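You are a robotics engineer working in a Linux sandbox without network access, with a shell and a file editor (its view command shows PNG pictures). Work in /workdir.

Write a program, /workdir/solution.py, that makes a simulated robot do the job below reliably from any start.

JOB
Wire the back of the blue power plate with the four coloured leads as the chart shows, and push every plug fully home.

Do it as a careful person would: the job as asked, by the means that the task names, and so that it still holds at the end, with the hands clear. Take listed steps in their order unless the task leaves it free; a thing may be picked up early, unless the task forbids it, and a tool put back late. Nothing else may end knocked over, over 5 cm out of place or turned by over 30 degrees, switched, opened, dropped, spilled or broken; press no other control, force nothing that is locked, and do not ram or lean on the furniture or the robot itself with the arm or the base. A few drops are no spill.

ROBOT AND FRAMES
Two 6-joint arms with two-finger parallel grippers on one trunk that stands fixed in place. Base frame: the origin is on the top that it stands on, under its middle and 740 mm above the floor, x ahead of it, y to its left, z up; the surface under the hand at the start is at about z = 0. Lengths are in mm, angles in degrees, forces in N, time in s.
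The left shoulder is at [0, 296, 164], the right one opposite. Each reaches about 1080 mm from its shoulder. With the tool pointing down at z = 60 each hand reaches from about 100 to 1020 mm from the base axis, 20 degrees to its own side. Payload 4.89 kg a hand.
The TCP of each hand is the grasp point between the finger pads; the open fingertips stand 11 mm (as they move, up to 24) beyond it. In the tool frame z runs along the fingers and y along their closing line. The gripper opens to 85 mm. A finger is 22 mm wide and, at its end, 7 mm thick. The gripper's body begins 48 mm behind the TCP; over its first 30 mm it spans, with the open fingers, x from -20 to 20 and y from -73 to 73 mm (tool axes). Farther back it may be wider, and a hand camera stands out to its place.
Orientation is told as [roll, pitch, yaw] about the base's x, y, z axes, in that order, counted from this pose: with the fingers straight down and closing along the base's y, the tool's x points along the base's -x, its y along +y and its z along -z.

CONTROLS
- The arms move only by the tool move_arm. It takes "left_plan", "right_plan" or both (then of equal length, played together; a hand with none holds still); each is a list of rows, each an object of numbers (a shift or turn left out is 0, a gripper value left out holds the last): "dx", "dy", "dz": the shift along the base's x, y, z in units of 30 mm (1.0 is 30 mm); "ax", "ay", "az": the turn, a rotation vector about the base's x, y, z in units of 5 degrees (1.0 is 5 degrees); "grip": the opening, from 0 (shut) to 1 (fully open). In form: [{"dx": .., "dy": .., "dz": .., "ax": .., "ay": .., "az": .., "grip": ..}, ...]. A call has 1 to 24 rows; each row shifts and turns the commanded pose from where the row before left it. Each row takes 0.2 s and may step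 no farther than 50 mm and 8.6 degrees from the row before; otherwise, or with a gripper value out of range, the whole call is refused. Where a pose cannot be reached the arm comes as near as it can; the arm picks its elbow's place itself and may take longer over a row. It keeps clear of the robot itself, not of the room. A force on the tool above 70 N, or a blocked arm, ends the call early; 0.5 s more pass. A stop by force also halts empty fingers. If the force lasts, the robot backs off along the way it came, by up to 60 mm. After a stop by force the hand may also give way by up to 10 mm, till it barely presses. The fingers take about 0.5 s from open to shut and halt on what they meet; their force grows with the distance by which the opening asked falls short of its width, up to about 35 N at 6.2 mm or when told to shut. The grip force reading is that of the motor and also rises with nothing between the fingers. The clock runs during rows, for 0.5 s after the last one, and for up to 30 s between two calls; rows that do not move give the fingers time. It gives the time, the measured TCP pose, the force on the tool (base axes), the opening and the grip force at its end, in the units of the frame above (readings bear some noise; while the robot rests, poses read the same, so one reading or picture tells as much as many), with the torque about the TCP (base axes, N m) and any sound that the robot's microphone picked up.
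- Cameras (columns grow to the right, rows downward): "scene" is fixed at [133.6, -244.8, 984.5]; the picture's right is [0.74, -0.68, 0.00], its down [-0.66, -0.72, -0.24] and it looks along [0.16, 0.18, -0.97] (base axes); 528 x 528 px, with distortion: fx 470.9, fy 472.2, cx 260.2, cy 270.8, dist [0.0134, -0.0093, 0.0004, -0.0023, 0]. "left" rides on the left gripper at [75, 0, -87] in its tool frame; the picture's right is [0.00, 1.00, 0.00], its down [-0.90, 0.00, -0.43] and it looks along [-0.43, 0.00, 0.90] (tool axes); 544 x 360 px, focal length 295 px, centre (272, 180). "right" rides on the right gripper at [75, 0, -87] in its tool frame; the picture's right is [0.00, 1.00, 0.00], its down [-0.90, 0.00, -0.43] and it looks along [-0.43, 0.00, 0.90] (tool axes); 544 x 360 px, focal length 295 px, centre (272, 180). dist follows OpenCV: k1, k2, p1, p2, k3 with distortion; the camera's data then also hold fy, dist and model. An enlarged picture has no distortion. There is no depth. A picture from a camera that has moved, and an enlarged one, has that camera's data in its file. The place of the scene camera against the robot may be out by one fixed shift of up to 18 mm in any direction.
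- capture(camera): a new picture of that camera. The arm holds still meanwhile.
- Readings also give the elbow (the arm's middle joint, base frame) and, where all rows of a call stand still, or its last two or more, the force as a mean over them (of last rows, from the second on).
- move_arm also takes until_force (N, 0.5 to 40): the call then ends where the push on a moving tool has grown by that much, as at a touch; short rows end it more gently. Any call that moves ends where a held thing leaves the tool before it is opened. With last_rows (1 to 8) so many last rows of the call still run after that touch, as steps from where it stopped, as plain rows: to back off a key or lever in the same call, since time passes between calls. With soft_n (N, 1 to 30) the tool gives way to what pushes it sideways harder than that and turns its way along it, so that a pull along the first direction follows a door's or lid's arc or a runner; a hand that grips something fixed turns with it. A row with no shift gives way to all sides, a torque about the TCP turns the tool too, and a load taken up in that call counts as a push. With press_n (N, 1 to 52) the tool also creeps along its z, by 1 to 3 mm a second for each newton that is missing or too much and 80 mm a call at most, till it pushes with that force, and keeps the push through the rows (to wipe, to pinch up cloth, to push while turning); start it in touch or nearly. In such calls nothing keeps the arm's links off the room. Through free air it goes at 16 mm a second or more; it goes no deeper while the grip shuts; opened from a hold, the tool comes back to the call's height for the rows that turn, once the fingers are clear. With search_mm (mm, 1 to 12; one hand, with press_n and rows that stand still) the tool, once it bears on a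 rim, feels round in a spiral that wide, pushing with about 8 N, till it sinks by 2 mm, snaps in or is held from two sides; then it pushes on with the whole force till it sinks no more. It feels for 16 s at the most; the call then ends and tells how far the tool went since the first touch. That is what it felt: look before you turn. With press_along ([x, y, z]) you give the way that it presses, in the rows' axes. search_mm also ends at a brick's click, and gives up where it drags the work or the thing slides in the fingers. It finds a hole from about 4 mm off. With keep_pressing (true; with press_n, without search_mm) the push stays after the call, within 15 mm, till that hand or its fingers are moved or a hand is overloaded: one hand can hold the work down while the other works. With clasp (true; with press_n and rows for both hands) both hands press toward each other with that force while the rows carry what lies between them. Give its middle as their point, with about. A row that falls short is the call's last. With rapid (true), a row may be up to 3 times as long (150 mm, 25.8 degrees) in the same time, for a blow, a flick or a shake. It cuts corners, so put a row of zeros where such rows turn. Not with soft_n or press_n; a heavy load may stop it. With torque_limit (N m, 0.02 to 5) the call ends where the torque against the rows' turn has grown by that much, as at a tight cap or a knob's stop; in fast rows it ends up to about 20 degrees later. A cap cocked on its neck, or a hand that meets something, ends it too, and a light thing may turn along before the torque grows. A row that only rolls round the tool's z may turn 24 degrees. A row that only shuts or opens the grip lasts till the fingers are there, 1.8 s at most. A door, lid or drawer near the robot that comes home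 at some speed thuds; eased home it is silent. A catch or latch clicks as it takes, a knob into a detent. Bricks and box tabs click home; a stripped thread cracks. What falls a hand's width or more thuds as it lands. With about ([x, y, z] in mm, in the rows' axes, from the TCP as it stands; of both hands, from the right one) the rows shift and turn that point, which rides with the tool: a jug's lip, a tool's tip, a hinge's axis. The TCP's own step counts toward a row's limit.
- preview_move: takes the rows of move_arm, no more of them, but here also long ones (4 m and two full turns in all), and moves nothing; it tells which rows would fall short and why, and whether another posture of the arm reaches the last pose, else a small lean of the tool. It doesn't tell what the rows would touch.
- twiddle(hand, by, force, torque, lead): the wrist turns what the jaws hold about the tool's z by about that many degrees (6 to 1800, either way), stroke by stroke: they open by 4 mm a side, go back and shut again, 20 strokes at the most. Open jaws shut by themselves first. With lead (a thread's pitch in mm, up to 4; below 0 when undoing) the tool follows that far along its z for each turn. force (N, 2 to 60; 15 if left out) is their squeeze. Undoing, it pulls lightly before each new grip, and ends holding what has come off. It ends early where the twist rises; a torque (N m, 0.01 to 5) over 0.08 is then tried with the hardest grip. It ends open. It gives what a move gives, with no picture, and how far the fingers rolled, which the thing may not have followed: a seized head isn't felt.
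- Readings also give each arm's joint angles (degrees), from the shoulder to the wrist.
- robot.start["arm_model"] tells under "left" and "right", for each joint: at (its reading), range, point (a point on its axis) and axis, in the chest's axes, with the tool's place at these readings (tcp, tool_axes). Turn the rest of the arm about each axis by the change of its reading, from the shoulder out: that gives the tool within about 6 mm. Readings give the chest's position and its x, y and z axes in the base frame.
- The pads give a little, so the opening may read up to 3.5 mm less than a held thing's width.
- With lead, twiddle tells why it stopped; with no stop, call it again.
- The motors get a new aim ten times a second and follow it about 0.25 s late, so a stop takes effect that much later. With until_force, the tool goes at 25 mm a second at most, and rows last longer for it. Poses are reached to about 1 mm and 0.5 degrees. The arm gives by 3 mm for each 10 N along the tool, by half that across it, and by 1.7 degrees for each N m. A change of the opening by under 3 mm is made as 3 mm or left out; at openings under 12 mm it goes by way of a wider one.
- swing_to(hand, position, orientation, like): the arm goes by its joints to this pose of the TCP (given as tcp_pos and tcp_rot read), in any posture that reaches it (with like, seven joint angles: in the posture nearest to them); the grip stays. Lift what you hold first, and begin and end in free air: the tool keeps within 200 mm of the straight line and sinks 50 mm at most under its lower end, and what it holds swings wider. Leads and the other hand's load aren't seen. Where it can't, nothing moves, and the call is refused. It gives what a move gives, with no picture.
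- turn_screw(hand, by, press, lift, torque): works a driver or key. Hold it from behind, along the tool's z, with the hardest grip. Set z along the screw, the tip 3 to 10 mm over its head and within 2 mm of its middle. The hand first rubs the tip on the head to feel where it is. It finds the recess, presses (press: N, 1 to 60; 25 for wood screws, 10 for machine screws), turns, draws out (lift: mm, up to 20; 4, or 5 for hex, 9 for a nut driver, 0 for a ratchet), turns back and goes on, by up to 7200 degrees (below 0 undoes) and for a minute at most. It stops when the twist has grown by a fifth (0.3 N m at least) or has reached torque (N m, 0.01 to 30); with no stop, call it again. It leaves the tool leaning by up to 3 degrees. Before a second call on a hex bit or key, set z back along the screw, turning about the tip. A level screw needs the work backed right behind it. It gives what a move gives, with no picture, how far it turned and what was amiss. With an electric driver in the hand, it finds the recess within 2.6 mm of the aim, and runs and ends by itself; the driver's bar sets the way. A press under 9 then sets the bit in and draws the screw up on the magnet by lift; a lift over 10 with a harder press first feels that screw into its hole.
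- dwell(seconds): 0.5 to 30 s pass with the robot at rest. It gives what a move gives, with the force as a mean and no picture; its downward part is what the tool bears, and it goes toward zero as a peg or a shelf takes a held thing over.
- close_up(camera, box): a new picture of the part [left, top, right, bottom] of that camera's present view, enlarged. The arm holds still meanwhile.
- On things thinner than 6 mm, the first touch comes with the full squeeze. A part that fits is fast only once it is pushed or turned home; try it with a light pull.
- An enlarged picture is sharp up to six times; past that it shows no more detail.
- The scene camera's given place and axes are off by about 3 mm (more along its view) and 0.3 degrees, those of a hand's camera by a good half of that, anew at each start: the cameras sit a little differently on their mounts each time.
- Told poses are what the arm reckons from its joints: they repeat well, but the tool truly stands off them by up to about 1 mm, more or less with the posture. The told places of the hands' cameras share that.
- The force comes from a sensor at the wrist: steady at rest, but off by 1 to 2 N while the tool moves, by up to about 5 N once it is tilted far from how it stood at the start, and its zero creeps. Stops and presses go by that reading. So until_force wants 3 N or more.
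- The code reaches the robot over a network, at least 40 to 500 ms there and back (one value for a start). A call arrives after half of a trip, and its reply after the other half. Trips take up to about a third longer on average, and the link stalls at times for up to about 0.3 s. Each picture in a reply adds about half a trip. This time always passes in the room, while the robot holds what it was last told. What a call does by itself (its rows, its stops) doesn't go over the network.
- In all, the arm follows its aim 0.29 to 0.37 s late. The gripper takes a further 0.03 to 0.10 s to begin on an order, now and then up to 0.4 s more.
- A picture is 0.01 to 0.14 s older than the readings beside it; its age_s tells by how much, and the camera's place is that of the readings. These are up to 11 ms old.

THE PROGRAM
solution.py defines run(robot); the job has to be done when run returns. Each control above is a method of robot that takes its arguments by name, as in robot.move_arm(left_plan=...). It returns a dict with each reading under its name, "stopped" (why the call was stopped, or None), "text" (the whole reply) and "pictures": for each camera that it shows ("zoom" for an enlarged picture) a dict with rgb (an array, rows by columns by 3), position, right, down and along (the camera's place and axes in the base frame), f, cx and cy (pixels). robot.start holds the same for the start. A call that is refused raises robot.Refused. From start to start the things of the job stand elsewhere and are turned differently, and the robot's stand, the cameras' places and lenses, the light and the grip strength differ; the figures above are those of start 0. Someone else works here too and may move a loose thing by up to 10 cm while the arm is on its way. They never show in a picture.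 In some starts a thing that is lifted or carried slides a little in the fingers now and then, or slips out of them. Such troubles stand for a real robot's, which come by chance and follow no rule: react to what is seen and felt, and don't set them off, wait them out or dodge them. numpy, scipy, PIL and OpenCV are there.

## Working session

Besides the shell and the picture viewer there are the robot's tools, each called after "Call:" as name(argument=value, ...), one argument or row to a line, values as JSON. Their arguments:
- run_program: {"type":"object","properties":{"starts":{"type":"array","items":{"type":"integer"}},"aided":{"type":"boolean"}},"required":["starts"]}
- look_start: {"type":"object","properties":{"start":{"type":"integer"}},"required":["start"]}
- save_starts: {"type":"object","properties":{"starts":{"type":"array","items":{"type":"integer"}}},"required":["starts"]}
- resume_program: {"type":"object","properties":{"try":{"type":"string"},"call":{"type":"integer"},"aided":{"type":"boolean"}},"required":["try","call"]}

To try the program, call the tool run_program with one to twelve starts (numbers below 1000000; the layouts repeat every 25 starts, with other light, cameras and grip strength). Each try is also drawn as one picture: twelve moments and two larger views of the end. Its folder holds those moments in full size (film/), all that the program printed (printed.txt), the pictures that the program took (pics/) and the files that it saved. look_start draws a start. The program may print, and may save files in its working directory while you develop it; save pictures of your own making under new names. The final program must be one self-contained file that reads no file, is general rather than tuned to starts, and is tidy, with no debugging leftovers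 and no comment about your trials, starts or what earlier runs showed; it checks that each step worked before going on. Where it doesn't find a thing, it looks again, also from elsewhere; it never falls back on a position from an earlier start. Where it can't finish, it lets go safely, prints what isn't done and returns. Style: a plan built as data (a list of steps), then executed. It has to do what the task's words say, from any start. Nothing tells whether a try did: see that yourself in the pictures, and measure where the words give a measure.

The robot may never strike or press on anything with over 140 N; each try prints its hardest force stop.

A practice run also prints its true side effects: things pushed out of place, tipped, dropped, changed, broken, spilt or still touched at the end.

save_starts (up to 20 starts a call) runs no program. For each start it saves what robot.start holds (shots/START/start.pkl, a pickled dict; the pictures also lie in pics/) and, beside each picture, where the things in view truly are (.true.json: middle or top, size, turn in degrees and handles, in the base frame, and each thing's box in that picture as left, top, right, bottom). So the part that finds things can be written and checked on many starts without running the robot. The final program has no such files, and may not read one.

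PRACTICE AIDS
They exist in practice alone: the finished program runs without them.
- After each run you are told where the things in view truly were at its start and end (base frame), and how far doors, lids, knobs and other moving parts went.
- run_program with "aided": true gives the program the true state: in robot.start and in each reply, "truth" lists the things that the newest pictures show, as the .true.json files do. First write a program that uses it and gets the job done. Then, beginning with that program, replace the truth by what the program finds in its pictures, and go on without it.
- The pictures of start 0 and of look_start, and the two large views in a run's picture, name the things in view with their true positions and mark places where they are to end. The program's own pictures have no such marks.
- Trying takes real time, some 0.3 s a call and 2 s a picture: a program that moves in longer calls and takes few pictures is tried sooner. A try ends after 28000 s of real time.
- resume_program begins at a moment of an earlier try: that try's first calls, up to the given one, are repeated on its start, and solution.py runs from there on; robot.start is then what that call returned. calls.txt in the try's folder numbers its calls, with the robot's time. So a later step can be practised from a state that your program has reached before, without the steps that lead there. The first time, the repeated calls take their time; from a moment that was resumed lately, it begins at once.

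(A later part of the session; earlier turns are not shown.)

```bash
cd /workdir/dev && cat m87_choose.py; sed -n 1,40p m6_plate.py; sed -n 1,45p m4_plug.py
```

```text
# ---------------------------------------------------------------- choosing what to do

class Planner(Bench):
    """Weighs the ways to handle a lead, and moves nothing."""

    def __init__(self, robot):
        super().__init__(robot)
        self.attempts = []          # the pinches that were tried for the plug in work
        self.laid = []              # where that plug has been laid down so far

    def next_terminals(self, colour):
        """Where a lead's next plug may go. A terminal that one arm hardly reaches comes first, while the lead is loose."""
        spans = {name: max(distance(apply(self.plate, TERMINALS[name]), hand.arm.base) for hand in self.hands)
                 for name in self.free_terminals(colour)}
        return [max(spans, key=spans.get)] if max(spans.values()) > 900 else list(spans)

    def leash(self, colour, tcp, plug):
        """How far from its seated plug a lead may be carried if it is pinched at this pose."""
        anchor = self.anchor(colour)
        if anchor is None:
            return np.inf
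        rest = 0 if plug is None else lead_length(colour) - 30 - 1.3 * distance(apply(tcp, 20 * UP), plug.position)
        return max(rest, distance(apply(tcp, 20 * UP), anchor[:3, 3]))

    def spin_at_rest(self, colour, frame):
        anchor = self.anchor(colour)
        return None if anchor is None else easy_spin(frame, anchor)

    def stretches_by(self, plug, length):
        """A plug's pin, and pieces of its cord up to this far from the plug."""
        own, pin = self.cords_of([plug.colour], [plug.frame]), apply(plug.frame, PIN_LINE)
        line = trace_cord(own, plug.frame, length)
        own = np.vstack([own, line[cdist(line, own).min(axis=1, initial=99) > 3]])
        return [Stretch(0, pin, (8, 9.5, 5, 2), 5.5, own)] + [
            cord_stretch(2.5 + k / 6, line[k:k + 8], np.vstack([own, pin[::2]])) for k in range(1, len(line) - 7, 2)]

    def stretches_near(self, colour, place):
        """Pieces of a lead's cord around a place."""
        own, stretches = self.cords_of([colour], self.seated.values()), []
        for point in own[np.linalg.norm(own - place, axis=1) < 70]:
            near = own[np.linalg.norm(own - point, axis=1) < 12]
            middle = near.mean(axis=0)
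            _, spread, axes = np.linalg.svd((near - middle) / np.sqrt(len(near)))
            if len(near) > 4 and spread[0] > 5 and spread[1] < 1.6 and all(distance(middle, other.line[4]) > 12 for other in stretches):
                stretches.append(cord_stretch(distance(point, place) / 30, middle + np.outer(np.linspace(-10, 10, 8), axes[0]), own))
        return stretches

    def pinches_of(self, colour, stretches, plug=None, to_pass_on=False):
        self.mind_plugs(but=plug and plug.position)
        others = self.other_cords(colour)
        body = np.zeros((0, 3)) if plug is None else apply(plug.frame, PLUG_CORE)

        def cost(tcp, opening):
            if depths_in_hand(tcp, opening, body)[0].max(initial=-9) > -1:
                return np.inf
            repeats = sum(1 + (np.trace(pinch.tcp[:3, :3].T @ tcp[:3, :3]) > 2.7) for pinch in self.attempts
                          if distance(apply(pinch.tcp, 20 * UP), apply(tcp, 20 * UP)) < 15)
            return 2 * cord_price(tcp, opening, others) + cord_price(tcp, opening, body) + 1.2 * repeats

        return list_pinches(self.room, self.hands, stretches, cost, plug if to_pass_on else None)

    def seats_for(self, hand, grip, colour):
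        """The seats that a hand can bring a plug to with this grip, the best first."""
        cords = self.other_cords(colour)

        def surcharge(_, seat):
            tcp = seat @ grip.tool
            return (max(self.room.strain(hand, place, RELEASE_OPENING) for place in (shifted(tcp, -2 * UP), tcp @ pose(-STANDOFF * UP)))
                    + 0.7 * cord_price(tcp, RELEASE_OPENING, cords))

        options = [(price, terminal, seat) for terminal in self.next_terminals(colour)
                   for price, seat in list_seats(self.plate, terminal, self.seated)]
        return [Seat(price, terminal, seat, hand.arm.yaw(seat @ grip.tool), self.spin_at_rest(colour, seat))
                for price, terminal, seat in by_price(options, surcharge)]

    def meeting_spots(self, colour, origin):
        """Places where a plug may change hands: (price, place). A loose lead hangs free there."""
        anchor, terminal, spots = self.anchor(colour), self.next_terminals(colour)[0], []
        for u, v in itertools.product(range(-300, 201, 50), (-150, -110, -55, 0, 55, 110)):
            if anchor is None:
                spot = apply(self.plate, (u, v, lead_length(colour) + HANGING))
                spots.append((distance(spot[:2], (420, 0)) / 200 + distance(spot, origin) / 300 + self.room.height(spot) / 40, spot))
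            else:
                spot = apply(self.plate, (u, v, 150))
                if distance(spot, anchor[:3, 3]) < lead_length(colour) - 50:
                    way = distance(spot, origin) + distance((u, v, 150), TERMINALS[terminal])
                    spots.append((way / 150 + max(0, 110 - v * cord_side(terminal)) / 70, spot))
        chosen = []
        for price, spot in by_price(spots):
            if all(distance(spot, other) > (130 if anchor is None else 70) for _, other in chosen):
                chosen.append((price, spot))
        return chosen[:10]

    def plan_meeting(self, giver, start, held, colour, spin):
        """The best way for a giver at this pose to hold out a plug that sits like this in its hand; or None."""
        taker, frame, room, options = giver.partner, start @ held, self.room, []
        spots, yaw = self.meeting_spots(colour, frame[:3, 3]), giver.arm.yaw(start)
        for grip in itertools.islice(fitting_grips(held), 4):
            seats = self.seats_for(taker, grip, colour)
            options += [(grip.price + seat.price + price + extra, grip, pose(spot, rotation @ frame[:3, :3]), seats)
                        for seat in seats[:1] for price, rotation in meeting_turns(start, frame @ grip.tool) for extra, spot in spots]

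        def surcharge(grip, goal, seats):
            giving, taking = goal @ inverse(held), goal @ grip.tool
            price = np.inf if taker.arm.joints(taking) is None else room.strain(giver, giving, RELEASE_OPENING)
            if price < np.inf:
                with room.standing(giver, giving, CORD_WIDTH):
                    for back in (0, 2 * STANDOFF):
                        price += 0 if price == np.inf else room.strain(taker, taking @ pose(-back * UP), GRIP_OPENING, 0) / 2
            if price < np.inf:
                swing, onset = giver.arm.yaw(giving) - yaw, taker.arm.yaw(taking)
                price += (min(seat.price + turning_price(seat, onset, spin + swing) for seat in seats) - seats[0].price
                          + abs(swing) / 300 + room.strain(giver, giving @ pose(-2 * STANDOFF * UP), RELEASE_OPENING) / 2)
            return price

        for price, grip, goal, _ in itertools.islice(by_price(options, surcharge, 1.0), 12):
            path = carry_path(room, giver, start, goal @ inverse(held), CORD_WIDTH, self.lifts(colour, start[:3, 3]))
            if path is not None:
                return Meeting(price, grip, goal, spin + giver.arm.yaw(path[-1]) - yaw, path)
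        return None

    def lifts(self, colour, place):
        """Detours that peel a loose lead off the bench from this place, so that its far plug is not dragged."""
        length = lead_length(colour)
        if self.anchor(colour) is not None or place[2] > length:
            return [[]]
        far = max([place, *self.spots[colour]], key=lambda spot: distance(spot, place))
        return [[(*(place + part * (far - place))[:2], z) for z in (0.75 * length, length + HANGING)] for part in (0.9, 0.5, 0)] + [[]]

    def free_spots(self, colour, cost):
        """Places on the bench where a plug can be laid and taken up again, the best first. cost(places) rates their use."""
        spots = apply(self.plate, lattice(range(-280, 341, 20), range(-230, 181, 15), [6]).reshape(-1, 3))
        room_around = self.room.height(spots, ndimage.distance_transform_edt(self.room.ground < 3) * self.room.CELL)
        prices = (cost(spots) + 3 * ramp(room_around, 65, 25)
                  + 3 * ramp(cdist(spots, self.other_cords(colour)).min(axis=1, initial=99), 55, 10))
        for place in self.laid:
            prices += 2 * ramp(np.linalg.norm(spots - place, axis=1), 80, 30)
        givers = [taker.partner for taker in self.hands
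                  if any(self.seats_for(taker, grip, colour) for grip in GRIPS if grip.price == 0)] or self.hands

        def access(spot):
            prices = [min(8, *(lean / 20 + sum(self.room.strain(giver, pose(spot + z * UP, leaning(giver, spot, lean, yaw)), 22) for z in (30, 140))
                               for lean in (0, 25) for yaw in (0, 120, 240))) for giver in givers]
            return min(prices) + max(prices) / 8

        return (spot for _, spot in by_price(zip(prices[room_around > 24], spots[room_around > 24]), access))

    def paying_out(self, hand, start, end, colour, way):
        """A path on which a hand carries a loose lead hanging free, sets its far plug down that way, and pays it out to this pose."""
        length = lead_length(colour)

        def cost(spots):
            offsets = (spots - end[:3, 3]) * (1, 1, 0)
            spans = np.linalg.norm(offsets, axis=1)
            return np.abs(spans - 0.7 * length) / 45 + np.maximum(0, spans + 40 - length) / 6 + 5 * (1 - unit(offsets) @ way)

        for spot in itertools.islice(self.free_spots(colour, cost), 80):
            for axes in (end[:3, :3], upright(end)[:3, :3]):
                descent = [pose([*spot[:2], z], axes) for z in (length + HANGING, length - 20)] + [shifted(end, 25 * UP), end]
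                if self.room.strain(hand, descent[1], PLUG_WIDTH) < np.inf and self.room.passable(hand, descent[::-1], PLUG_WIDTH):
                    path = carry_path(self.room, hand, start, descent[0], PLUG_WIDTH, self.lifts(colour, start[:3, 3]))
                    if path is not None:
                        note("park", apply(inverse(self.plate), spot).round())  #D
                        return path + descent[1:]
        return carry_path(self.room, hand, start, end, PLUG_WIDTH)

    def plan_delivery(self, taker, start, grip, colour, spin):
        """The best seat for a plug that a taker at this pose holds, and the path to just over it; or None."""
        yaw, anchor = taker.arm.yaw(start), self.anchor(colour)
        for seat in sorted(self.seats_for(taker, grip, colour), key=lambda seat: seat.price + turning_price(seat, yaw, spin))[:8]:
            end, side = shifted(seat.frame @ grip.tool, HOVER * UP), cord_side(seat.terminal)
            if anchor is None:
                slack = apply(self.plate, (np.mean([TERMINALS[name][0] for name in WIRING[colour]]), 150 * side, 0))
                path = self.paying_out(taker, start, end, colour, heading(bearing(slack - end[:3, 3])))
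            else:
                aside = [apply(self.plate, (TERMINALS[seat.terminal][0], side * v, 115)) for v in (150, 115, 80)]
                detours = [[point] for point in aside if distance(point, anchor[:3, 3]) < lead_length(colour) - 45]
                path = carry_path(self.room, taker, start, end, PLUG_WIDTH, detours + [[]])
            if path is not None:
                if anchor is not None: note("twist", round(spin + seat.yaw - yaw - seat.spin))  #D
                return seat, path
        return None

    def plan_laying(self, hand, start, colour, leash):
        """A path on which a hand at this pose lays what it holds of a lead where it can be taken well; or None."""
        anchor, yaw = self.anchor(colour), hand.arm.yaw(start)
        centre = (self.plate if anchor is None else anchor)[:3, 3]

        def cost(spots):
            spans = np.linalg.norm(spots - centre, axis=1)
            return np.where(spans < leash, np.abs(spans - min(leash, 180)) / 60 + np.linalg.norm(spots - start[:3, 3], axis=1) / 250, np.inf)

        for spot in itertools.islice(self.free_spots(colour, cost), 30):
            wanted = yaw + wrap(bearing(spot - centre) - bearing(start[:3, 3] - centre))
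            ends = [pose(spot + (finger_reach(0) + 10) * UP, turn(swing * UP) @ upright(start)[:3, :3]) for swing in range(0, 360, 45)]
            ends = [end for end in ends if self.room.strain(hand, end, RELEASE_OPENING) < np.inf]
            for end in sorted(ends, key=lambda end: abs(hand.arm.yaw(end) - wanted))[:2]:
                inward = np.copysign(1, (centre - spot) @ self.plate[:3, 0]) * self.plate[:3, 0]
                path = (self.paying_out(hand, start, end, colour, inward) if anchor is None
                        else carry_path(self.room, hand, start, end, PLUG_WIDTH))
                if path is not None:
                    return path
        return None

    def choose_pinch(self, plugs):
        """The best way to go on with one of these plugs: (plug, pinch, meeting), or None. With no meeting it is first laid elsewhere."""
        options = [(pinch.price + 4 * ramp(plug.score, 0.75, 0.5), plug, pinch)
                   for plug in plugs for pinch in self.pinches_of(plug.colour, self.stretches_by(plug, 65), plug, True)]
        best, choice = 35, None
        for price, plug, pinch in by_price(options):
            if price + 3 < best:
                self.mind_plugs(but=plug.position)
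                meeting = self.plan_meeting(pinch.hand, pinch.tcp, once_pinched(inverse(pinch.tcp) @ plug.frame), plug.colour,
                                            self.spin_at_rest(plug.colour, plug.frame) or 0)
                if meeting is not None and price + meeting.price < best:
                    best, choice = price + meeting.price, (plug, pinch, meeting)
        if choice is None or choice[1].price > 7.5 + 2 * len(self.laid):
            for price, plug, pinch in by_price((pinch.price, plug, pinch) for plug in plugs
                                               for pinch in self.pinches_of(plug.colour, self.stretches_by(plug, 120), plug)):
                self.mind_plugs(but=plug.position)
                if ((choice is None or price < choice[1].price - 2)
                        and self.plan_laying(pinch.hand, pinch.tcp, plug.colour, self.leash(plug.colour, pinch.tcp, plug))):
                    return plug, pinch, None
        return choice

    def handy_place(self, colour):
        """A point on a lead's cord that lies in the open, and far from its seated plug; or None."""
        own, anchor = self.cords_of([colour], self.seated.values()), self.anchor(colour)
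        spans = np.linalg.norm(own - (self.plate if anchor is None else anchor)[:3, 3], axis=1)
        prices = 6 * ramp(spans, 300, 400) if anchor is None else 4 * ramp(spans, 160, 40) + 9 * (spans > lead_length(colour))
        prices += 3 * ramp(np.sum(cdist(own, own) < 60, axis=1), 35, 10)
        prices += sum(self.room.height(own + 20 * heading(angle)) > own[:, 2] for angle in range(0, 360, 60))
        for pinch in self.attempts:
            prices += 2 * ramp(np.linalg.norm(own - pinch.tcp[:3, 3], axis=1), 80, 30)
        return own[prices.argmin()] if len(own) else None


# ---------------------------------------------------------------- the plate
# The plate's frame lies on the bench under its middle, with x running from the inlet to the socket.

SOCKET_TOP = 50.0
TERMINALS = {name: np.array([x, y, SOCKET_TOP]) for name, (x, y) in {
    "inlet L": (-88, 32), "inlet E": (-88, 0), "inlet N": (-88, -32), "switch IN": (-12, 18), "switch OUT": (-12, -18),
    "socket E": (72, 18), "socket L": (56, -16), "socket N": (88, -16)}.items()}
HOLES = np.array(list(TERMINALS.values()))
PLATE_BOXES = [((-135, -62, 0), (135, 62, 8)), ((-135, -40, 0), (135, 40, 26)), ((-120, -52, 0), (120, 52, 30)),
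               ((-135, -22, 0), (135, 22, 33)), ((-110, -45, 0), (-74, 45, 50)), ((-29, -38, 0), (5, 38, 50)),
               ((39, -37, 0), (105, 37, 50))]


def brass_match(view, frame, radius, step, square):
    """How well each place around a frame's origin matches a terminal's brass collar, and the places' x and y."""
    axis, near = (step * np.arange(-round(r / step), round(r / step) + 1) for r in (radius + 8, 8))
    x, y = np.abs(np.meshgrid(near, near))
    collar = ramp(np.maximum(x, y) if square else np.hypot(x, y) - 0.7, 6.5, 5.5) * ramp(np.hypot(x, y), 2.3, 3.3)
    gold = np.clip(chroma_of(view.rgb)[..., 1], -0.2, 0.9)
    match = cv2.matchTemplate(view.flatten(gold, frame, axis, axis, 0), collar.astype(np.float32), cv2.TM_CCOEFF_NORMED)
    return match, axis[len(near) // 2:-(len(near) // 2)]


def blue_middle(view):
    """The middle of the largest deep blue patch on the bench, or None."""
    xs, ys = np.arange(50, 750, 4.0), np.arange(-1000, 700, 4.0)
    blue = view.flatten(view.mask("blue") * (1 - view.hidden), np.eye(4), xs, ys, 30)
    share = cv2.GaussianBlur(blue, (0, 0), 18)
    i, j = np.unravel_index(share.argmax(), share.shape)
    return np.array([xs[i], ys[j], SOCKET_TOP]) if share[i, j] > 0.02 else None


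def find_plate(view):
    """The plate's frame from the pattern of its terminals, or None."""
    middle = blue_middle(view)
    if middle is None:
        return None
    match, axis = brass_match(view, pose(middle), 180, 1.0, False)

# ---------------------------------------------------------------- plugs
# A plug's frame sits in the middle of its body: x runs out along the pin, y out along the boot.

BODY = np.array([9.0, 7.0, 6.0])            # half sizes
PIN_TIP = np.array([19.0, 0.0, 0.0])
BOOT_X, BOOT_RADIUS = -1.0, 3.0


def plug_parts():
    ring = np.array([heading(a)[:2] for a in range(0, 360, 20)])
    rounding = 1.3 * unit([[1, 0, 0], [0, 1, 0], [0, 0, 1], [1, 1, 0], [1, 0, 1], [0, 1, 1], [1, 1, 1]])

    def sleeve(radius, stations):
        return np.array([[BOOT_X + radius * c, y, radius * s] for y in stations for c, s in ring])

    return {"body": np.vstack([sign * (BODY - 1.3 + rounding) for sign in box_corners((-1, -1, -1), (1, 1, 1))]),
            "boot": sleeve(BOOT_RADIUS, (7.0, 12.0)),
            "pin": np.array([[x, r * c, r * s] for x, r in ((9, 2.0), (17.6, 2.0), (19, 1.0)) for c, s in ring]),
            "cord": sleeve(2.2, (12.0, 15.0))}


PARTS = plug_parts()
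FLAT_TURNS = [turn(a * UP) @ turn([flip, 0, 0]) for a in range(0, 360, 15) for flip in (0, 180)]
ANY_TURNS = [turn(a * UP) @ turn([0, dip, 0]) @ turn([roll, 0, 0]) for a in range(0, 360, 24)
             for dip, step in ((0, 30), (30, 36), (-30, 36), (60, 60), (-60, 60), (90, 360), (-90, 360))
             for roll in range(0, 360, step)]
LOOKALIKE_TURNS = [pose(axes=turn(rotvec)) for rotvec in [(0, a, 0) for a in range(45, 360, 45)]
                   + [(a, 0, 0) for a in (90, 180, 270)] + [180 * heading(45)]]
NUDGES = [[pose(size * step[:3], turn(4 * size * step[3:])) for step in np.random.default_rng(k).normal(size=(12, 6))]
          for k, size in enumerate((2.5, 1.5, 0.8))]


class Plug:
    """A plug as it was seen: its pose, and which share of each part's outline showed in the pictures."""

    def __init__(self, colour, frame, shown):
        self.colour, self.frame, self.shown = colour, frame, shown
        self.position = frame[:3, 3]
        self.lowest = apply(frame, np.vstack([PARTS["body"], PARTS["pin"]]))[:, 2].min()
        self.score = (0.45 * shown["body"] + 0.2 * shown["boot"] + 0.2 * shown["pin"] + 0.15 * shown["colour"]
                      - 0.2 * ramp(self.lowest, -3, -12))


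class Patch:
```

```bash
cd /workdir/dev && ls ../runs | tail -14; for r in 110 113 114 116 117 118 119 121; do python3 lg.py "021*_$r*" 2>/dev/null | sed -E 's/ (ih[0-9]+:[^ ]*|U[0-9]+\/[^ ]*|!c[0-9]+ sweep -?[0-9]+ -?[0-9]+ -?[0-9]+|!c[0-9]+ unwind [-0-9.]+)//g'; done | cut -c1-420
```

```text
019_start3
020_start3
021_start103
021_start104
021_start108
021_start110
021_start113
021_start114
021_start116
021_start117
021_start118
021_start119
021_start121
021_start122
```

```bash
cd /workdir/dev && for r in 110 113 114 116 117 118 119 121; do python3 lg.py "021_start$r" 2>/dev/null | sed -E 's/ (ih[0-9]+:[^ ]*|U[0-9]+\/[^ ]*|!c[0-9]+ sweep -?[0-9]+ -?[0-9]+ -?[0-9]+|!c[0-9]+ unwind [-0-9.]+)//g'; done | cut -c1-520
```

```text
021_start110 
c35 YELLOW1: ex24:0.89(295,-69,6) ex27:0.85(274,-188,8) P(-20,130) {R p0.4 [296 -69] PIN22 t16 LAY} o3.9 P(-20,130) !c74 laid right [-120. 130. 40.] 3.9 
c76 YELLOW1: ex40:0.81(-139,119,8) ex43:0.77(-41,152,7) {L p0.0 [-139 120] PIN22 t1 m8.8 [-300 110] s-15} o3.9 P(-40,130) s-15 socketL120 <c152 rce': 7 12.0  11 : changed> ins(-1,-4,7)? <c176 rce': 7 12.0  11 : changed> <c188 rce': 7 12.0  11 : changed> <c200 rce': 7 12.0  11 : changed> ins(1,-1,2)S pr0.4 
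c220 YELLOW2: ex85:0.86(14,77,7) {R p5.1 [14 78] cord11 t15 LAY} o0.8 !c251 laid right [-0. 100. 40.] 0.8 
c253 YELLOW2: ex98:0.85(1,80,6) {R p7.4 [2 81] cord7 t30 m10.6 [-50 55] s15} o2.0 held102:0.80[2,2,10,-10,1,10] !c293 laid right [-20. 100. 40.] 2.0 !c295 the plug cannot be handed over 
c295 YELLOW2: ex114:0.86(5,101,9)~ {L p2.7 [6 102] PIN22 t25 o14 m12.6 [-50 55] s15} o3.9 TW-99 !c329 NO ROUTE right [-246.45 -887.21 424.3 ] [416.78 -496.12 205.71] TW-99 !c329 NO ROUTE right [-246.45 -887.21 424.3 ] [416.78 -496.12 205.71] bp119:0.85[-2,1,1,1,1,2] TW-99 s15 switchOUT-150 ins(1,-0,1)S pr0.4(+1.5)  pr0.4  pr0.2 
c420 BLACK1: ex153:0.80(63,102,5) ex156:0.82(291,-15,6) P(-20,130) {R p0.1 [292 -15] PIN22 t0 LAY} o3.9 P(-20,130) <c458 rce': 9 0.0  5 : the held thing left the tool> !c458 laid right [266. 20. 144.] 0.0 
c460 BLACK1: ex169:0.77(65,99,5) ex172:0.82(290,-31,6) P(-20,130) {R p0.1 [291 -31] PIN22 t1 LAY} o3.9 P(-20,130) !c498 laid right [-140. 130. 40.] 3.9 
c500 BLACK1: ex185:0.82(-61,99,6) ex188:0.72(-126,143,8)~ {L p0.3 [-126 143] PIN22 t1 m5.4 [-300 110] s0} o3.9 bp192:0.75[-2,0,-2,-1,2,1] held192:0.72[-2,0,-3,-2,1,0] P(-180,-125) s15 socketN-30 ins(-0,-2,0)S pr0.1 
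c622 BLACK2: ex228:0.66(-81,-111,5) {R p12.7 [-81 -112] cord12 t26 LAY} <c651 rce': 7 22.1  3 : changed> o0.0(dz2) !c654 the fingers did not close on the cord 
c654 BLACK2: ex241:0.65(-80,-112,6) !c684 the fingers cannot get at the lead 
c684 BLACK2: ex256:0.65(-80,-112,5) !c714 the fingers cannot get at the lead 
c714 BLACK2: ex271:0.66(-80,-112,5) !c744 the fingers cannot get at the lead 
c744 BLACK2: ex286:0.66(-80,-112,6) !c774 the fingers cannot get at the lead  !c774 no plug is in it  !c774 no plug is in it  pr0.1 
c778 RED1: ex301:0.76(-156,-72,5) ex304:0.76(-284,-51,5) {L p7.1 [-156 -72] cord23 t14 m7.0 [-300 55] s30} o1.7 held308:0.78[3,-2,-1,7,4,3] P(-140,130) s15 switchIN-150 ins(-1,-0,0)S pr0.1 
c852 RED2: ex324:0.75(-201,78,6) {R p4.5 [-202 78] cord25 t5 m5.4 [-100 110] s15} o1.1 held328:0.80[-3,1,1,-3,-134,-5] held331:0.83[0,-1,0,-6,98,3] held334:0.82[1,2,-1,9,-83,2] !c909 laid right [-140. 130. 40.] 1.1 !c911 the plug cannot be handed over 
c911 RED2: ex346:0.72(-133,133,12)~ {L p1.2 [-133 134] PIN22 t18 m6.2 [-100 110] s-15} o3.9 s-15 <c950  18.8  1 : the held thing left the tool> inletL180 ins(2,-1,-0)S pr-0.0  pr-0.0(+1.0) !seen375:0.73,z-0.3  pr0.3 
c1036 GREEN1: <c1059  85.1 right hand out of reach, approached as far as the arm can: row 7 (row 7: the arm would meet the robot's b> ex387:0.73(-64,-122,7) ex390:0.74(-285,51,5) {L p5.1 [-286 51] cord22 t14 m8.5 [-300 55] s0} o2.0 held394:0.78[-7,0,-5,19,35,-18] held397:0.80[0,1,-2,4,19,2] P(-140,130) s45 socketE-165 <c1143 rce': 7 12.0  14 : changed> ins(0,-3,1)S pr-0.1(+4.1) 
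c1172 GREEN2: ex433:0.63(-204,138,8)~ {R p1.0 [-204 138] PIN-22 t0 m8.6 [-150 110] s0} o3.9 held437:0.76 TW132 s0 inletE45 !c1225 NO ROUTE right [-246.45 -887.21 424.3 ] [150.99 -266.04 213.43] !c1230 NO ROUTE right [-246.45 -887.21 424.3 ] [150.99 -266.04 213.43] ins(1,-1,0)S pr-0.0  pr-0.0  pr0.5 
c1246 LOOK THE PLATE OVER:  pr0.0  pr0.2 
c1260 BLACK2: ex456:0.47(-103,37,45)~ ex459:0.41(64,31,52)~ ex462:0.54(-128,-47,46)~ {R p2.5 [-54 -41] TUG0 t30 LAY} o0.8 !c1309 laid right [120. 100. 40.] 0.8 
c1311 BLACK2: ex477:0.83(178,96,6) {R p0.5 [178 97] PIN22 t12 LAY} o3.9 !c1343 laid right [200. 115. 40.] 3.9 
c1345 BLACK2: ex490:0.80(180,132,6) {R p1.1 [181 132] PIN22 t1 LAY} <c1374 rce': 7 22.1  3 : changed> o3.9(dz3) !c1376 laid right [280. 100. 40.] 3.9 
c1378 BLACK2: ex503:0.84(250,109,6) {R p0.5 [251 109] PIN22 t19 LAY} o3.9 !c1409 laid right [320. 25. 40.] 3.9 
c1411 BLACK2: ex516:0.86(311,44,6) {R p0.6 [311 44] PIN22 t13 LAY} o3.9 !c1443 laid right [320. -50. 40.] 3.9  !c1445 no plug is in it  !c1445 no plug is in it  pr0.2  pr-0.1  pr0.1  pr-0.0  pr0.3(+0.9) !seen520:0.80,z0.1 
c1471 LOOK THE PLATE OVER:  pr0.0  pr0.2 
c1485 BLACK2: ex535:0.89(315,-22,7) {R p1.0 [315 -23] PIN22 t16 LAY} o3.9 !c1517 laid right [-0. 130. 40.] 3.9 
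c1519 BLACK2: ex548:0.74(-22,127,7) {R p1.8 [-23 127] PIN-22 t1 m16.3 [-150 -110] s-15} o3.9 held552:0.80 TW471 TW471 TW117 TW477 held555:0.73 TW473 TW473 TW120 TW480 held558:0.74 TW472 TW472 TW118 TW478 !c1576 laid right [-80. 130. 40.] 3.9 !c1578 the plug cannot be handed over 
c1578 BLACK2: ex570:0.71(-61,134,8)~ {R p1.2 [-62 134] PIN22 t15 o14 m9.5 [-50 55] s0} o3.9 s0 inletN75 !c1629 NO ROUTE right [-246.45 -887.21 424.3 ] [119.16 -262.75 213.43] !c1635 NO ROUTE right [-246.45 -887.21 424.3 ] [119.16 -262.75 213.43] !c1638 NO ROUTE right [-246.45 -887.21 424.3 ] [91. -303.1 203.57] !c1644 NO ROUTE right [-246.45 -887.21 424.3 ] [91. -303.1 203.57] !c1648 NO ROUTE right [-246.45 -887.21 424.3 ] [91. -303.1 203.57] ins(2,-2,2)S pr-0.0(+1.8)  pr-0.2  pr0.2  pr-0.1  pr0.0  pr-0.1  pr0.3(+1
c1686 DRAW THE HANDS CLEAR:
021_start113 
c33 YELLOW1: ex24:0.83(269,45,6) ex27:0.79(57,128,6) {L p0.0 [57 128] PIN22 t4 m3.2 [-100 110] s-15} o4.0 P(40,-170) s-15 switchOUT-105 <c106 rce': 7 12.0  11 : changed> <c118 rce': 7 12.0  10 : changed> ins(-1,-1,2)S pr0.8 
c137 YELLOW2: ex57:0.78(68,-181,8) {L p0.8 [68 -182] PIN22 t0 m4.5 [50 -110] s0} o4.0 bp61:0.84[0,3,0,3,-1,1] s-15 socketL-135 ins(-2,1,1)S pr0.6  pr1.1  pr0.9 
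c261 BLACK1: ex95:0.80(86,-100,5) ex98:0.81(4,83,6) {L p1.0 [5 84] PIN22 t15 m2.1 [-150 110] s0} o0.0(dz2) !c300 the fingers did not close on the cord 
c300 BLACK1: ex111:0.77(86,-100,5) ex114:0.83(5,83,6) {L p1.4 [86 -100] PIN-22 t1 m2.0 [-150 55] s0} o4.0 held118:0.76[3,2,-1,-3,-2,-2] P(60,-155) s0 inletN-75 ins(-0,2,1)S pr1.0 
c429 BLACK2: ex154:0.81(50,-156,5) {L p0.6 [51 -156] PIN22 t0 m7.6 [0 -55] s0} o4.0 bp158:0.86[4,0,1,0,0,-2] held158:0.74[4,1,1,6,0,1] TW109 s0 socketN-45 <c496 rce': 7 12.0  24 : changed> ins(-0,-0,0)S pr0.6  pr0.9  pr0.5 
c553 RED1: ex194:0.79(-18,150,6) ex197:0.84(-196,116,7) {L p0.0 [-196 117] PIN22 t1 m2.4 [-150 110] s0} o4.0 bp201:0.85[3,2,1,-2,0,-2] held201:0.77[4,3,1,2,2,-1] P(40,130) s0 inletL105 ins(0,1,2)S pr0.9(+1.7) 
c677 RED2: ex237:0.78(-40,147,6) {R p0.0 [-40 148] PIN22 t1 m3.8 [-50 110] s0} <c706 rce': 7 22.4  3 : changed> o4.0 s0 switchIN105 ins(0,0,1)S pr-0.3  pr-0.4  pr-0.3 
c797 GREEN1: ex275:0.78(-139,-175,6) ex278:0.73(-266,-203,5) {L p4.6 [-266 -204] PIN22 t15 o14 m4.7 [-150 55] s0} o4.0 P(-100,130) s0 socketE120 ins(-1,-0,-2)S pr0.7(+2.4) 
c917 GREEN2: ex316:0.69(-114,150,7) {L p1.0 [-114 150] PIN22 t1 m4.5 [-100 110] s0} o4.0 s0 inletE45 ins(2,-0,-1)S pr0.9  pr1.0  pr0.6(+1.0) !seen345:0.77,z0.1 
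c1046 LOOK THE PLATE OVER:  pr1.1  pr0.7  pr0.9  pr0.7  pr0.9(+2.6) !seen351:0.67,z-0.0  pr0.8 
c1082 LOOK THE PLATE OVER: 
c1088 DRAW THE HANDS CLEAR:
021_start114 
c33 YELLOW1: ex24:0.80(310,6,7) ex27:0.89(312,84,7) {R p1.7 [313 84] PIN22 t1 m4.0 [-100 110] s-15} o4.0 P(60,-155) s0 switchOUT-90 ins(1,-0,2)S pr-0.1 
c110 YELLOW2: ex49:0.81(65,-151,11)~ {R p6.5 [65 -151] cord28 t21 m4.7 [50 -110] s30} o0.8 held53:0.80[3,0,-1,2,16,7] s15o12.5 socketL-90 !c199 NO ROUTE right [286.3 -931.21 424.31] [311.25 -339.6 207.51] <c200  84.8 right hand out of reach, approached as far as the arm can: row 10 (row 10: the arm would meet the robot's> !c200 NO ROUTE right [303.59 -386.02 166.01] [389.42 100.31 281.44] <c201  84.8 right hand out of reach, approached as far as the arm can: row 1 (row 1: the arm would meet the robot's b> !c201 NO 
c218 BLACK1: ex79:0.86(31,83,5) ex82:0.81(110,128,6) {L p0.0 [31 84] PIN22 t0 m2.8 [-100 110] s0} o4.0 P(80,-170) s0 inletN-105 <c291 rce': 7 12.0  24 : changed> ins(-0,-0,1)S pr-0.4 
c342 BLACK2: ex120:0.84(63,-178,5) {L p1.4 [63 -179] PIN22 t0 m7.1 [-50 -55] s0} o4.0 s0 socketN-135 <c407 rce': 7 12.0  10 : changed> <c432 rce': 7 12.0  12 : changed> <c445 rce': 7 12.0  13 : changed> ins(-2,-1,2)S pr-0.3(+0.9)  pr-0.3  pr-0.2 
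c473 RED1: ex158:0.89(-242,-47,5) ex161:0.89(-286,-44,5) {R p5.0 [-243 -48] cord31 t5 m3.2 [-150 55] s15} o1.3 held165:0.74[-10,3,2,-26,-105,-13] held168:0.74[-2,0,-6,18,74,2] held171:0.83[-5,3,5,-14,-81,-1] P(40,130) !c535 laid right [120. 130. 40.] 0.8 !c537 the plug cannot be handed over 
c537 RED1: ex183:0.90(114,130,5) ex186:0.86(64,106,9) {L p0.4 [114 131] PIN22 t4 m2.9 [-100 110] s0} o4.0 P(-60,130) s0 switchIN75 ins(0,0,1)S pr-0.5 
c628 RED2: ex212:0.91(0,188,5) {R p5.4 [0 188] cord-25 t10 m4.6 [-50 110] s15} o1.9 held216:0.84[2,0,2,2,-11,10] s15 inletL105 ins(-1,0,1)S pr-0.3(+1.4)  pr-0.2  pr-0.1 
c733 GREEN1: ex244:0.85(-137,96,5) ex247:0.84(-303,12,5) {R p1.1 [-303 13] PIN22 t3 m2.0 [-150 110] s-15} o4.0 bp251:0.86[-2,0,-1,0,0,0] P(-100,130) s0 socketE105 ins(2,0,-1)S pr-0.2 
c858 GREEN2: ex285:0.81(-74,165,5) {L p1.0 [-74 165] PIN-22 t3 m5.2 [-100 110] s0} o4.0 held289:0.81 s0 inletE135 ins(1,-1,-1)S pr-0.4  pr-0.5  pr-0.3 
c943 LOOK THE PLATE OVER:  pr-0.4  pr-0.3  pr-0.5  pr-0.5  pr-0.2  pr-0.2 
c973 LOOK THE PLATE OVER: 
c979 DRAW THE HANDS CLEAR:
021_start116 
c35 YELLOW1: ex24:0.92(297,17,6) ex27:0.87(136,143,6) {R p1.2 [136 143] PIN22 t2 o14 m3.0 [-50 110] s0} o4.0 P(100,-125) s0 switchOUT-90 <c108 rce': 7 12.0  11 : changed> <c132 rce': 7 12.5  12 : changed> <c146 rce': 7 12.5  11 : changed> ins(-0,0,3)S pr0.6(+1.1) 
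c167 YELLOW2: ex65:0.83(71,-111,9)~ {L p1.2 [71 -112] PIN23 t4 o14 m5.1 [50 -110] s15} o4.0 TW-128 s0o12.5 socketL-105 ins(-2,-1,1)S pr-0.8(+0.9)  pr-0.3(+2.0) !seen94:0.78,z1.4 ins(-0,1,-0)S pr-0.5 !c374 the plug stood proud  pr-0.6  pr-0.7 
c382 BLACK1: ex130:0.81(-46,-108,6) ex133:0.78(-80,130,4) {L p0.3 [-80 131] PIN22 t2 m2.9 [-50 110] s0} o4.0 <c420 rce': 9 4.0  12 : changed> P(80,130) <c422 rce': 9 4.0  2 : changed> !c424 laid left [-51. -39. 88.] 4.0 !c426 the lead is caught 
c426 BLACK1: ex146:0.70(-51,-81,10)~ ex149:0.29(-113,33,43)~ ex152:0.44(-15,28,51)~ ex155:0.45(-12,34,40)~ {R p0.5 [-52 -81] PIN22 t17 m3.8 [-50 55] s-15} o4.0 <c476 rce': 9 4.0  16 : changed> P(80,130) <c478 rce': 9 4.0  8 : changed> !c480 laid right [-53. -85. 149.] 4.0 <c481  18.9 heard: thud> !c482 the lead is caught 
c482 BLACK1: ex168:0.83(-11,-110,9)~ ex171:0.37(-112,29,52)~ ex174:none ex177:none {L p6.1 [-11 -110] cord33 t16 m3.3 [-50 55] s30} o1.9 <c533 rce': 9 1.9  12 : changed> P(80,130) <c535 rce': 9 1.9  9 : changed> !c537 laid left [-15. -108. 105.] 1.9 !c539 the lead is caught 
c539 BLACK1: ex190:0.68(8,-146,6) ex193:0.38(-108,0,38)~ ex196:0.34(-125,15,6)~ {L p7.5 [9 -147] cord-1 t16 m3.2 [-50 55] s15} o1.9 <c583 rce': 9 1.9  11 : changed> P(80,130) !c586 laid left [-140. 130. 40.] 1.9 !c588 the lead is caught 
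c588 BLACK1: ex209:0.82(-126,102,5) ex212:0.76(58,126,11)~ {L p3.8 [-126 103] PIN22 t6 o14 m3.6 [-50 110] s0} o4.0 P(100,-200) s0o12.5 inletN-105 ins(0,-0,-1)S pr-0.6 
c711 BLACK2: ex250:0.83(-11,-177,6) {L p7.7 [-11 -177] PIN23 t15 m4.5 [50 -110] s15} o0.0 !c744 the fingers did not close on the cord 
c744 BLACK2: ex263:0.79(-9,-169,6) {L p6.7 [-9 -170] PIN22 t15 o14 m4.4 [50 -110] s15} o4.0 TW107 s15 socketN-120 ins(0,-2,-4)S pr-0.7  pr-0.8  pr-0.6 
c865 RED1: ex301:0.92(-281,-21,5) ex304:0.86(-255,146,5) {R p2.1 [-256 146] PIN22 t2 m3.2 [-100 110] s0} o4.0 bp308:0.86[1,2,0,-2,-1,-1] P(0,130) s0 inletL105 ins(-1,-1,1)S pr-0.5 
c983 RED2: ex342:0.89(-38,179,6) {R p4.6 [-39 180] cord35 t14 m4.3 [0 110] s15} o2.4 held346:0.80[4,2,0,21,-133,-2] held349:0.83[2,0,2,-7,65,1] held352:0.82[-1,0,3,5,-111,2] !c1040 laid right [-180. 130. 40.] 2.4 !c1042 the plug cannot be handed over 
c1042 RED2: ex364:0.84(-213,138,8)~ {R p5.4 [-213 139] cord-31 t12 m5.2 [-100 110] s30} o2.4 held368:0.84[3,-2,0,-4,62,8] s45 switchIN120 ins(-0,1,0)S pr-0.6  pr-0.6  pr-0.5 
c1167 GREEN1: ex404:0.79(46,-157,5) ex407:0.83(-256,-79,5) {L p0.0 [46 -157] PIN22 t0 m3.0 [-50 55] s0} o4.0 P(-120,130) s0 socketE105 ins(-0,0,1)S pr-0.7 
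c1285 GREEN2: ex445:0.85(-151,177,5) {L p0.0 [-151 178] PIN22 t2 m4.7 [-100 110] s0} o4.0 <c1318 rce': 9 0.0  3 : the held thing left the tool> !c1318 laid left [-174. 185. 93.] 0.0 !c1320 the lead slipped out of the fingers 
c1320 GREEN2: ex458:0.79(-164,183,6) {L p0.5 [-164 184] PIN24 t2 m5.0 [-100 110] s0} o4.0 s0 inletE135 <c1394 rce': 7 12.0  11 : changed> <c1406 rce': 7 12.0  13 : changed> <c1418 rce': 7 12.0  11 : changed> ins(-1,0,2)S pr-0.6  pr-0.6  pr-0.8 
c1445 LOOK THE PLATE OVER:  pr-0.6  pr-0.8  pr-0.8(+2.1) !seen490:0.66,z-0.8  pr-0.7  pr-0.9  pr-0.9 
c1481 LOOK THE PLATE OVER: 
c1487 DRAW THE HANDS CLEAR:
021_start117 
c35 YELLOW1: ex24:0.72(270,-138,6) ex27:0.75(255,-205,6) P(-240,100) {R p0.1 [255 -206] PIN22 t1 LAY} o4.2 P(-240,100) !c73 laid right [-280. -65. 40.] 4.2 
c75 YELLOW1: ex40:0.80(-296,-41,6) ex43:0.67(-224,116,9)~ {L p0.2 [-296 -41] PIN23 t7 m5.3 [-300 55] s0} o4.2 P(80,-170) s0o12.5 socketL-90 ins(-1,0,-0)S pr-0.1 
c143 YELLOW2: ex61:0.70(96,-185,12)~ {R p7.1 [96 -186] cord-23 t30 m15.4 [-0 55] s30} o1.5 held65:0.77[-4,0,-3,15,45,-13] held68:0.71[1,-1,-3,8,35,0] s30 switchOUT0 <c206  85.1 right hand out of reach, approached as far as the arm can: row 9 (row 9: the arm would meet the other arm> <c207  85.1 right hand out of reach, approached as far as the arm can: row 1 (row 1: the arm would meet the other arm> !c209 NO ROUTE right [172.06 -654.28 170.03] [429.05 -506.03 158.24] <c217  85.1 right hand out of reach, approached 
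c279 BLACK1: ex98:0.65(76,127,5) ex101:0.63(133,122,7) P(-260,-65) {R p0.0 [76 127] PIN22 t0 LAY} o4.2 P(-260,-65) !c318 laid right [-280. -65. 40.] 4.2 
c320 BLACK1: ex114:0.65(-276,-111,6) ex117:0.59(-230,-73,6) {L p1.1 [-276 -111] PIN22 t5 m5.4 [-300 55] s0} o4.2 P(-180,-65) s0o12.5 socketN-45 ins(-1,-0,1)S pr-0.2 
c441 BLACK2: ex155:0.65(-125,-76,11)~ {R p3.5 [-125 -77] PIN-23 t29 m9.8 [-100 -0] s-15} o4.6 held159:0.67[0,3,-2,3,-1,-3] TW-234 s-15 inletN165 !c495 NO ROUTE right [-333.6 -817.1 424.33] [212.44 -243.94 176.83] ins(0,2,-1)S pr-0.2  pr0.3  pr-0.3 
c512 RED1: ex173:0.62(-59,109,6) ex176:0.68(-207,-98,6) {L p1.7 [-208 -99] PIN24 t1 m4.9 [-300 55] s-15} o4.2 P(-120,115) s-15o12.5 switchIN105 ins(1,-0,0)S pr-0.2 
c593 RED2: {R p0.4 [-61 104] TUG0 t1 LAY} o1.1 <c625 rce': 9 1.1  4 : changed> !c627 laid right [-61. 104. 41.] 1.1 
c629 RED2: ex210:0.51(-139,131,6)~ {R p0.7 [-115 163] TUG0 t19 LAY} o1.1 !c666 laid right [-160. 85. 40.] 1.1 
c668 RED2: {R p1.8 [-168 111] TUG0 t16 LAY} o1.5 !c698 laid right [-140. 85. 40.] 1.5 
c700 RED2: {R p2.4 [-163 68] TUG0 t6 LAY} o1.1 !c732 laid right [100. 115. 40.] 1.1 
c734 RED2: ex249:0.54(86,132,6)~ {R p0.5 [100 93] TUG0 t10 LAY} o1.1 !c770 laid right [20. 115. 40.] 1.1  !c772 no plug is in it  !c772 no plug is in it  pr-0.2 
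c776 GREEN1: ex264:0.56(-46,-121,6) ex267:0.56(-151,87,6) {L p10.3 [-151 88] PIN-21 t13 m4.5 [-300 55] s-15} o0.0 !c817 the fingers did not close on the cord 
c817 GREEN1: ex280:0.58(-46,-121,6) ex283:0.61(-156,96,6) {L p6.3 [-156 97] PIN24 t3 m5.0 [-300 110] s-15} <c856 rce': 7 22.0  3 : changed> o1.5(dz3) <c863  84.7 right hand out of reach, approached as far as the arm can: row 5 (row 5: the arm would meet the robot's b> held287:0.71[-4,-2,-13,62,-4,35] P(-180,70) s0 socketE105 ins(-2,1,1)S pr-0.3(+1.2) 
c947 GREEN2: ex323:0.58(-160,54,8)~ {R p4.6 [-160 55] PIN-22 t20 o14 m7.4 [-100 110] s15} o4.2 held327:0.78 TW-99 s15 inletE-30 ins(-1,1,-0)S pr0.1  pr0.0  pr0.1(+1.0) !seen354:0.78,z0.1 
c1080 LOOK THE PLATE OVER:  pr-0.3  pr-0.1  pr-0.1  pr-0.1 
c1102 RED2: ex369:0.66(36,123,6) {R p1.2 [37 124] PIN22 t2 m10.9 [-50 110] s-15} o4.2 TW-246 s-15 inletL150 <c1196 rce': 7 12.2  11 : changed> ins(-2,-1,2)S pr-0.1  pr-0.2  pr-0.5  pr-0.1  pr-0.1(+1.2) !seen398:0.77,z-0.1 
c1237 LOOK THE PLATE OVER:  pr-0.4  pr-0.3  pr-0.2  pr-0.1 
c1259 DRAW THE HANDS CLEAR:
021_start118 
c34 YELLOW1: ex24:0.84(98,97,6) ex27:0.80(164,-47,7) {R p0.0 [98 97] PIN22 t0 m3.1 [-100 110] s0} o4.0 P(40,-155) s0o12.5 switchOUT-90 ins(-1,-1,1)S pr0.5 
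c163 YELLOW2: ex65:0.71(62,-69,11)~ {L p4.6 [63 -70] PIN23 t48 o14 m13.8 [-50 -110] s0} o4.0 TW-289 s0 socketL-105 ins(-2,0,-1)S pr-0.2  pr-0.1  pr-0.2 
c291 BLACK1: ex103:0.73(144,120,5) ex106:0.76(287,155,5) {L p0.5 [144 120] PIN22 t1 m3.1 [-100 110] s0} o4.0 bp110:0.83[-1,3,-1,-4,0,0] held110:0.78[-1,3,-1,-7,1,0] P(40,-170) s-15 inletN-90 ins(-2,1,0)S pr0.0 
c416 BLACK2: ex146:0.75(-58,-162,6) {L p8.0 [-59 -163] cord30 t0 LAY} o2.3 !c448 laid left [40. -155. 40.] 2.3 
c450 BLACK2: ex159:0.77(9,-146,6) {L p0.2 [9 -146] PIN22 t2 m7.0 [-50 -110] s0} o4.0 bp163:0.81[-3,0,1,2,0,2] s0 socketN15 ins(0,-2,-1)S pr-0.1  pr0.0  pr0.1 
c518 RED1: ex177:0.71(-35,-130,5) ex180:0.73(-294,-133,6) {L p0.6 [-35 -130] PIN22 t0 m2.4 [-150 55] s0} o4.0 <c556 rce': 9 0.0  6 : the held thing left the tool> !c556 laid left [-94. -116. 138.] 0.0 !c558 the lead slipped out of the fingers 
c558 RED1: ex193:0.66(-29,-152,6) ex196:0.71(-277,-130,6) {L p1.2 [-29 -152] PIN22 t0 m2.9 [-150 55] s0} o4.0 P(40,130) s0 inletL105 ins(-1,0,1)S pr0.0 
c683 RED2: ex234:0.68(-44,123,6) {R p0.0 [-45 124] PIN22 t1 m4.9 [-50 110] s-15} o4.0 bp238:0.86[1,2,0,-2,1,-1] TW101 s0 switchIN105 <c736 rce': 7 11.9  10 : changed> <c748 rce': 7 11.9  10 : changed> <c760 rce': 7 11.9  14 : changed> <c773 rce': 7 11.9  12 : changed> <c784 rce': 7 11.9  11 : changed> ins(-0,0,2)S pr0.4  pr0.2  pr0.1 
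c810 GREEN1: ex272:0.56(-23,79,6) {R p0.0 [-24 79] PIN22 t2 m1.9 [-150 110] s-15} o4.0 bp276:0.83[-2,0,-1,-2,0,1] P(-120,130) s0o12.5 socketE90 ins(0,-0,-1)S pr0.1 
c924 GREEN2: ex310:0.60(-57,160,6) {L p4.7 [-57 161] cord34 t20 m7.7 [-150 110] s15} o1.7 <c958 rce': 9 1.7  21 : changed> !c960 laid left [-60. 130. 40.] 1.7 !c962 the lead is caught 
c962 GREEN2: ex323:0.59(-96,116,7) {L p0.0 [-97 116] PIN22 t0 m11.3 [-100 110] s0} o4.0 TW-95 s0 inletE60 ins(1,2,1)S pr0.1(+1.0)  pr0.2  pr0.1 
c1051 LOOK THE PLATE OVER:  pr-0.1  pr0.0  pr0.0  pr-0.2  pr0.0  pr0.1 
c1081 LOOK THE PLATE OVER: 
c1087 DRAW THE HANDS CLEAR:
021_start119 
c35 YELLOW1: ex24:0.88(145,-109,6) ex27:0.88(177,-109,6) {R p2.1 [145 -109] PIN22 t1 o14 m3.0 [0 110] s0} o4.1 P(80,-140) s0 switchOUT-105 <c95  85.3 right hand out of reach, approached as far as the arm can: row 16 (row 16: the arm would meet the robot's> <c107  85.3 right hand out of reach, approached as far as the arm can: row 16 (row 16: the arm would meet the robot's> ins(-0,-0,0)S pr-0.2 
c167 YELLOW2: ex65:0.88(70,-152,7) {L p0.3 [70 -153] PIN22 t4 m4.6 [0 -55] s15} o4.1 TW-99 s0o12.5 socketL-105 <c221 rce': 7 12.0  15 : changed> <c270 rce': 7 12.0  24 : changed> ins(0,-0,2)S pr0.3  pr-0.0  pr0.1 
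c296 BLACK1: ex103:0.77(272,153,5) ex106:0.87(335,163,4) {L p0.0 [273 153] PIN22 t2 m2.5 [0 110] s0} o4.1 P(80,-185) s0 inletN-105 ins(-3,-1,-2)S pr-0.2 
c376 BLACK2: ex128:0.79(93,-214,5) {L p0.3 [93 -214] PIN22 t1 m5.0 [100 -110] s0} o4.1 <c408 rce': 9 0.0  1 : the held thing left the tool> !c408 laid left [93. -191. 53.] 0.0 !c410 the lead slipped out of the fingers 
c410 BLACK2: ex141:0.85(95,-213,6) {L p2.8 [96 -213] PIN23 t0 m4.8 [0 -110] s0} o4.1 bp145:0.86[0,2,0,0,1,-1] s0 socketN-135 <c462 rce': 9 12.0  17 : changed> <c464 rce': 9 12.0  3 : changed> !c466 laid right [-80. 130. 53.] 12.0 !c468 the lead is caught 
c468 BLACK2: ex159:0.78(-85,95,7)~ {R p3.4 [-86 95] PIN22 t19 o14 m5.2 [50 -110] s15} o4.1 TW113 s15o12.5 socketN-30 ins(-2,-1,0)S pr-0.1  pr-0.4  pr-0.2 
c589 RED1: ex197:0.87(-290,-18,5) ex200:0.87(-251,-19,5) {L p7.0 [-290 -18] cord50 t18 o14 m2.7 [-50 110] s0} o2.0 held204:0.86[18,8,-18,37,-75,1] held207:0.68[9,2,9,-11,-18,15] P(-40,130) s-30 inletL105 ins(2,1,-1)S pr-0.2 
c666 RED2: ex223:0.90(-85,118,5) {L p5.1 [-85 118] PIN23 t1 o14 m3.3 [-50 110] s-15} o4.1 TW115 s0o12.5 switchIN105 ins(-0,-1,0)S pr-0.1  pr-0.2  pr-0.1 
c790 GREEN1: ex261:0.74(-227,167,8) ex264:0.73(-214,95,6) {R p0.0 [-228 168] PIN22 t6 m3.7 [-50 110] s-15} o4.1 P(-120,130) s0o12.5 socketE90 ins(2,-2,2)S pr-0.0(+2.1) 
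c912 GREEN2: ex302:0.82(-95,139,6) {L p0.0 [-95 140] PIN22 t0 m4.5 [0 110] s0} o4.1 s0o12.5 inletE45 ins(0,-1,-0)S pr-0.2  pr-0.1  pr0.4(+1.8) !seen323:0.78,z-1.4 
c1022 LOOK THE PLATE OVER:  pr0.1  pr0.0  pr0.1  pr0.1  pr-0.1  pr0.2 
c1052 LOOK THE PLATE OVER: 
c1058 DRAW THE HANDS CLEAR:
021_start121 
c34 YELLOW1: ex24:0.79(151,-91,6) ex27:0.82(186,-98,6) {R p7.0 [152 -91] cord51 t29 m3.8 [-200 55] s0} o2.0 held31:0.76[14,13,-26,41,29,41] held34:0.74[7,7,-21,37,14,19] P(-20,-170) s0 switchOUT-90 <c106 rce': 7 12.0  11 : changed> <c141 rce': 7 12.0  13 : changed> <c155 rce': 7 12.0  11 : changed> ins(-0,0,2)S pr-0.1 
c173 YELLOW2: ex70:0.80(-29,-187,9)~ {L p6.8 [-29 -188] cord30 t4 m5.6 [-100 -110] s30} o2.0 held74:0.86[9,5,-3,1,15,30] s15 socketL-120 ins(2,-2,4)S pr-0.4(+4.9)  pr-0.5  pr-0.5 
c297 BLACK1: ex110:0.82(328,89,5) ex113:0.35(-117,-19,53)~ ex116:0.80(291,-10,6) {R p3.8 [329 89] PIN-23 t15 m6.5 [-200 55] s-15} o4.0 held120:0.72 P(-20,-185) s15 inletN-90 ins(1,1,4)S pr0.0(+4.2) 
c436 BLACK2: ex156:0.80(-58,-212,5) {L p0.8 [-58 -213] PIN22 t1 m7.7 [0 -110] s0} o4.0 s0 socketN15 <c503 rce': 7 12.0  15 : changed> ins(-0,-0,1)S pr-0.3  pr-0.5  pr-0.5 
c561 RED1: ex194:0.88(41,119,5) ex197:0.78(-198,121,9)~ {R p0.9 [-198 122] PIN23 t2 m2.5 [-200 55] s-30} o4.0 P(40,130) s-30 inletL105 ins(0,-2,0)S pr-0.4 
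c689 RED2: ex235:0.81(28,114,8)~ {R p1.5 [29 114] PIN22 t18 o14 m4.1 [0 110] s-15} o4.0 s-30 switchIN105 <c743 rce': 7 12.0  11 : changed> <c755 rce': 7 12.0  10 : changed> <c767 rce': 7 12.4  11 : changed> <c779 rce': 7 12.0  14 : changed> <c791 rce': 7 12.4  11 : changed> ins(4,-1,5)S pr-0.1(+4.9)  pr-0.4  pr-0.1 
c818 GREEN1: ex273:0.80(-286,-133,5) ex276:0.75(-289,30,7) {L p0.1 [-287 -134] PIN22 t1 m4.1 [-200 55] s-15} <c856 rce': 7 21.6  3 : changed> o4.0 P(-100,130) s0 socketE105 P(40,130) !c871 laid right [-180. 115. 40.] 12.0 !c873 the lead is caught 
c873 GREEN1: ex290:0.59(-173,98,6)~ ex293:0.62(-35,160,10)~ {L p3.5 [-35 161] PIN-19 t26 m3.9 [-200 55] s30} o4.0 held297:0.67 P(-100,130) s15 socketE30 ins(1,1,3)S pr-0.3(+4.7) 
c958 GREEN2: ex317:0.77(-39,148,6) {R p2.0 [-39 149] PIN-22 t3 m4.5 [-50 110] s0} o4.0 held321:0.79 TW96 s15 inletE120 ins(0,0,1)S pr-0.4  pr-0.3  pr-0.3 
c1082 LOOK THE PLATE OVER:  pr-0.1  pr-0.2  pr-0.4  pr-0.4  pr-0.2  pr-0.3 
c1112 LOOK THE PLATE OVER: 
c1118 DRAW THE HANDS CLEAR:
```

```bash
cd /workdir/runs/021_start110 && ls | grep -v '^v[0-9]' | grep -v state | head -20; ls film; python3 -c "
from PIL import Image
import glob
fs=sorted(glob.glob('film/*'))
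for f in fs[-3:]: print(f, Image.open(f).size)
"
```

```text
bench.pkl
calls.txt
film
film.png
log.txt
pics
plugs.pkl
printed.txt
solution.py
unders.pkl
00_0s.png
01_83s.png
02_172s.png
03_360s.png
04_687s.png
05_1047s.png
06_1303s.png
07_1777s.png
08_2442s.png
09_3175s.png
10_3538s.png
11_4024s.png
film/09_3175s.png (640, 400)
film/10_3538s.png (640, 400)
film/11_4024s.png (640, 400)
```

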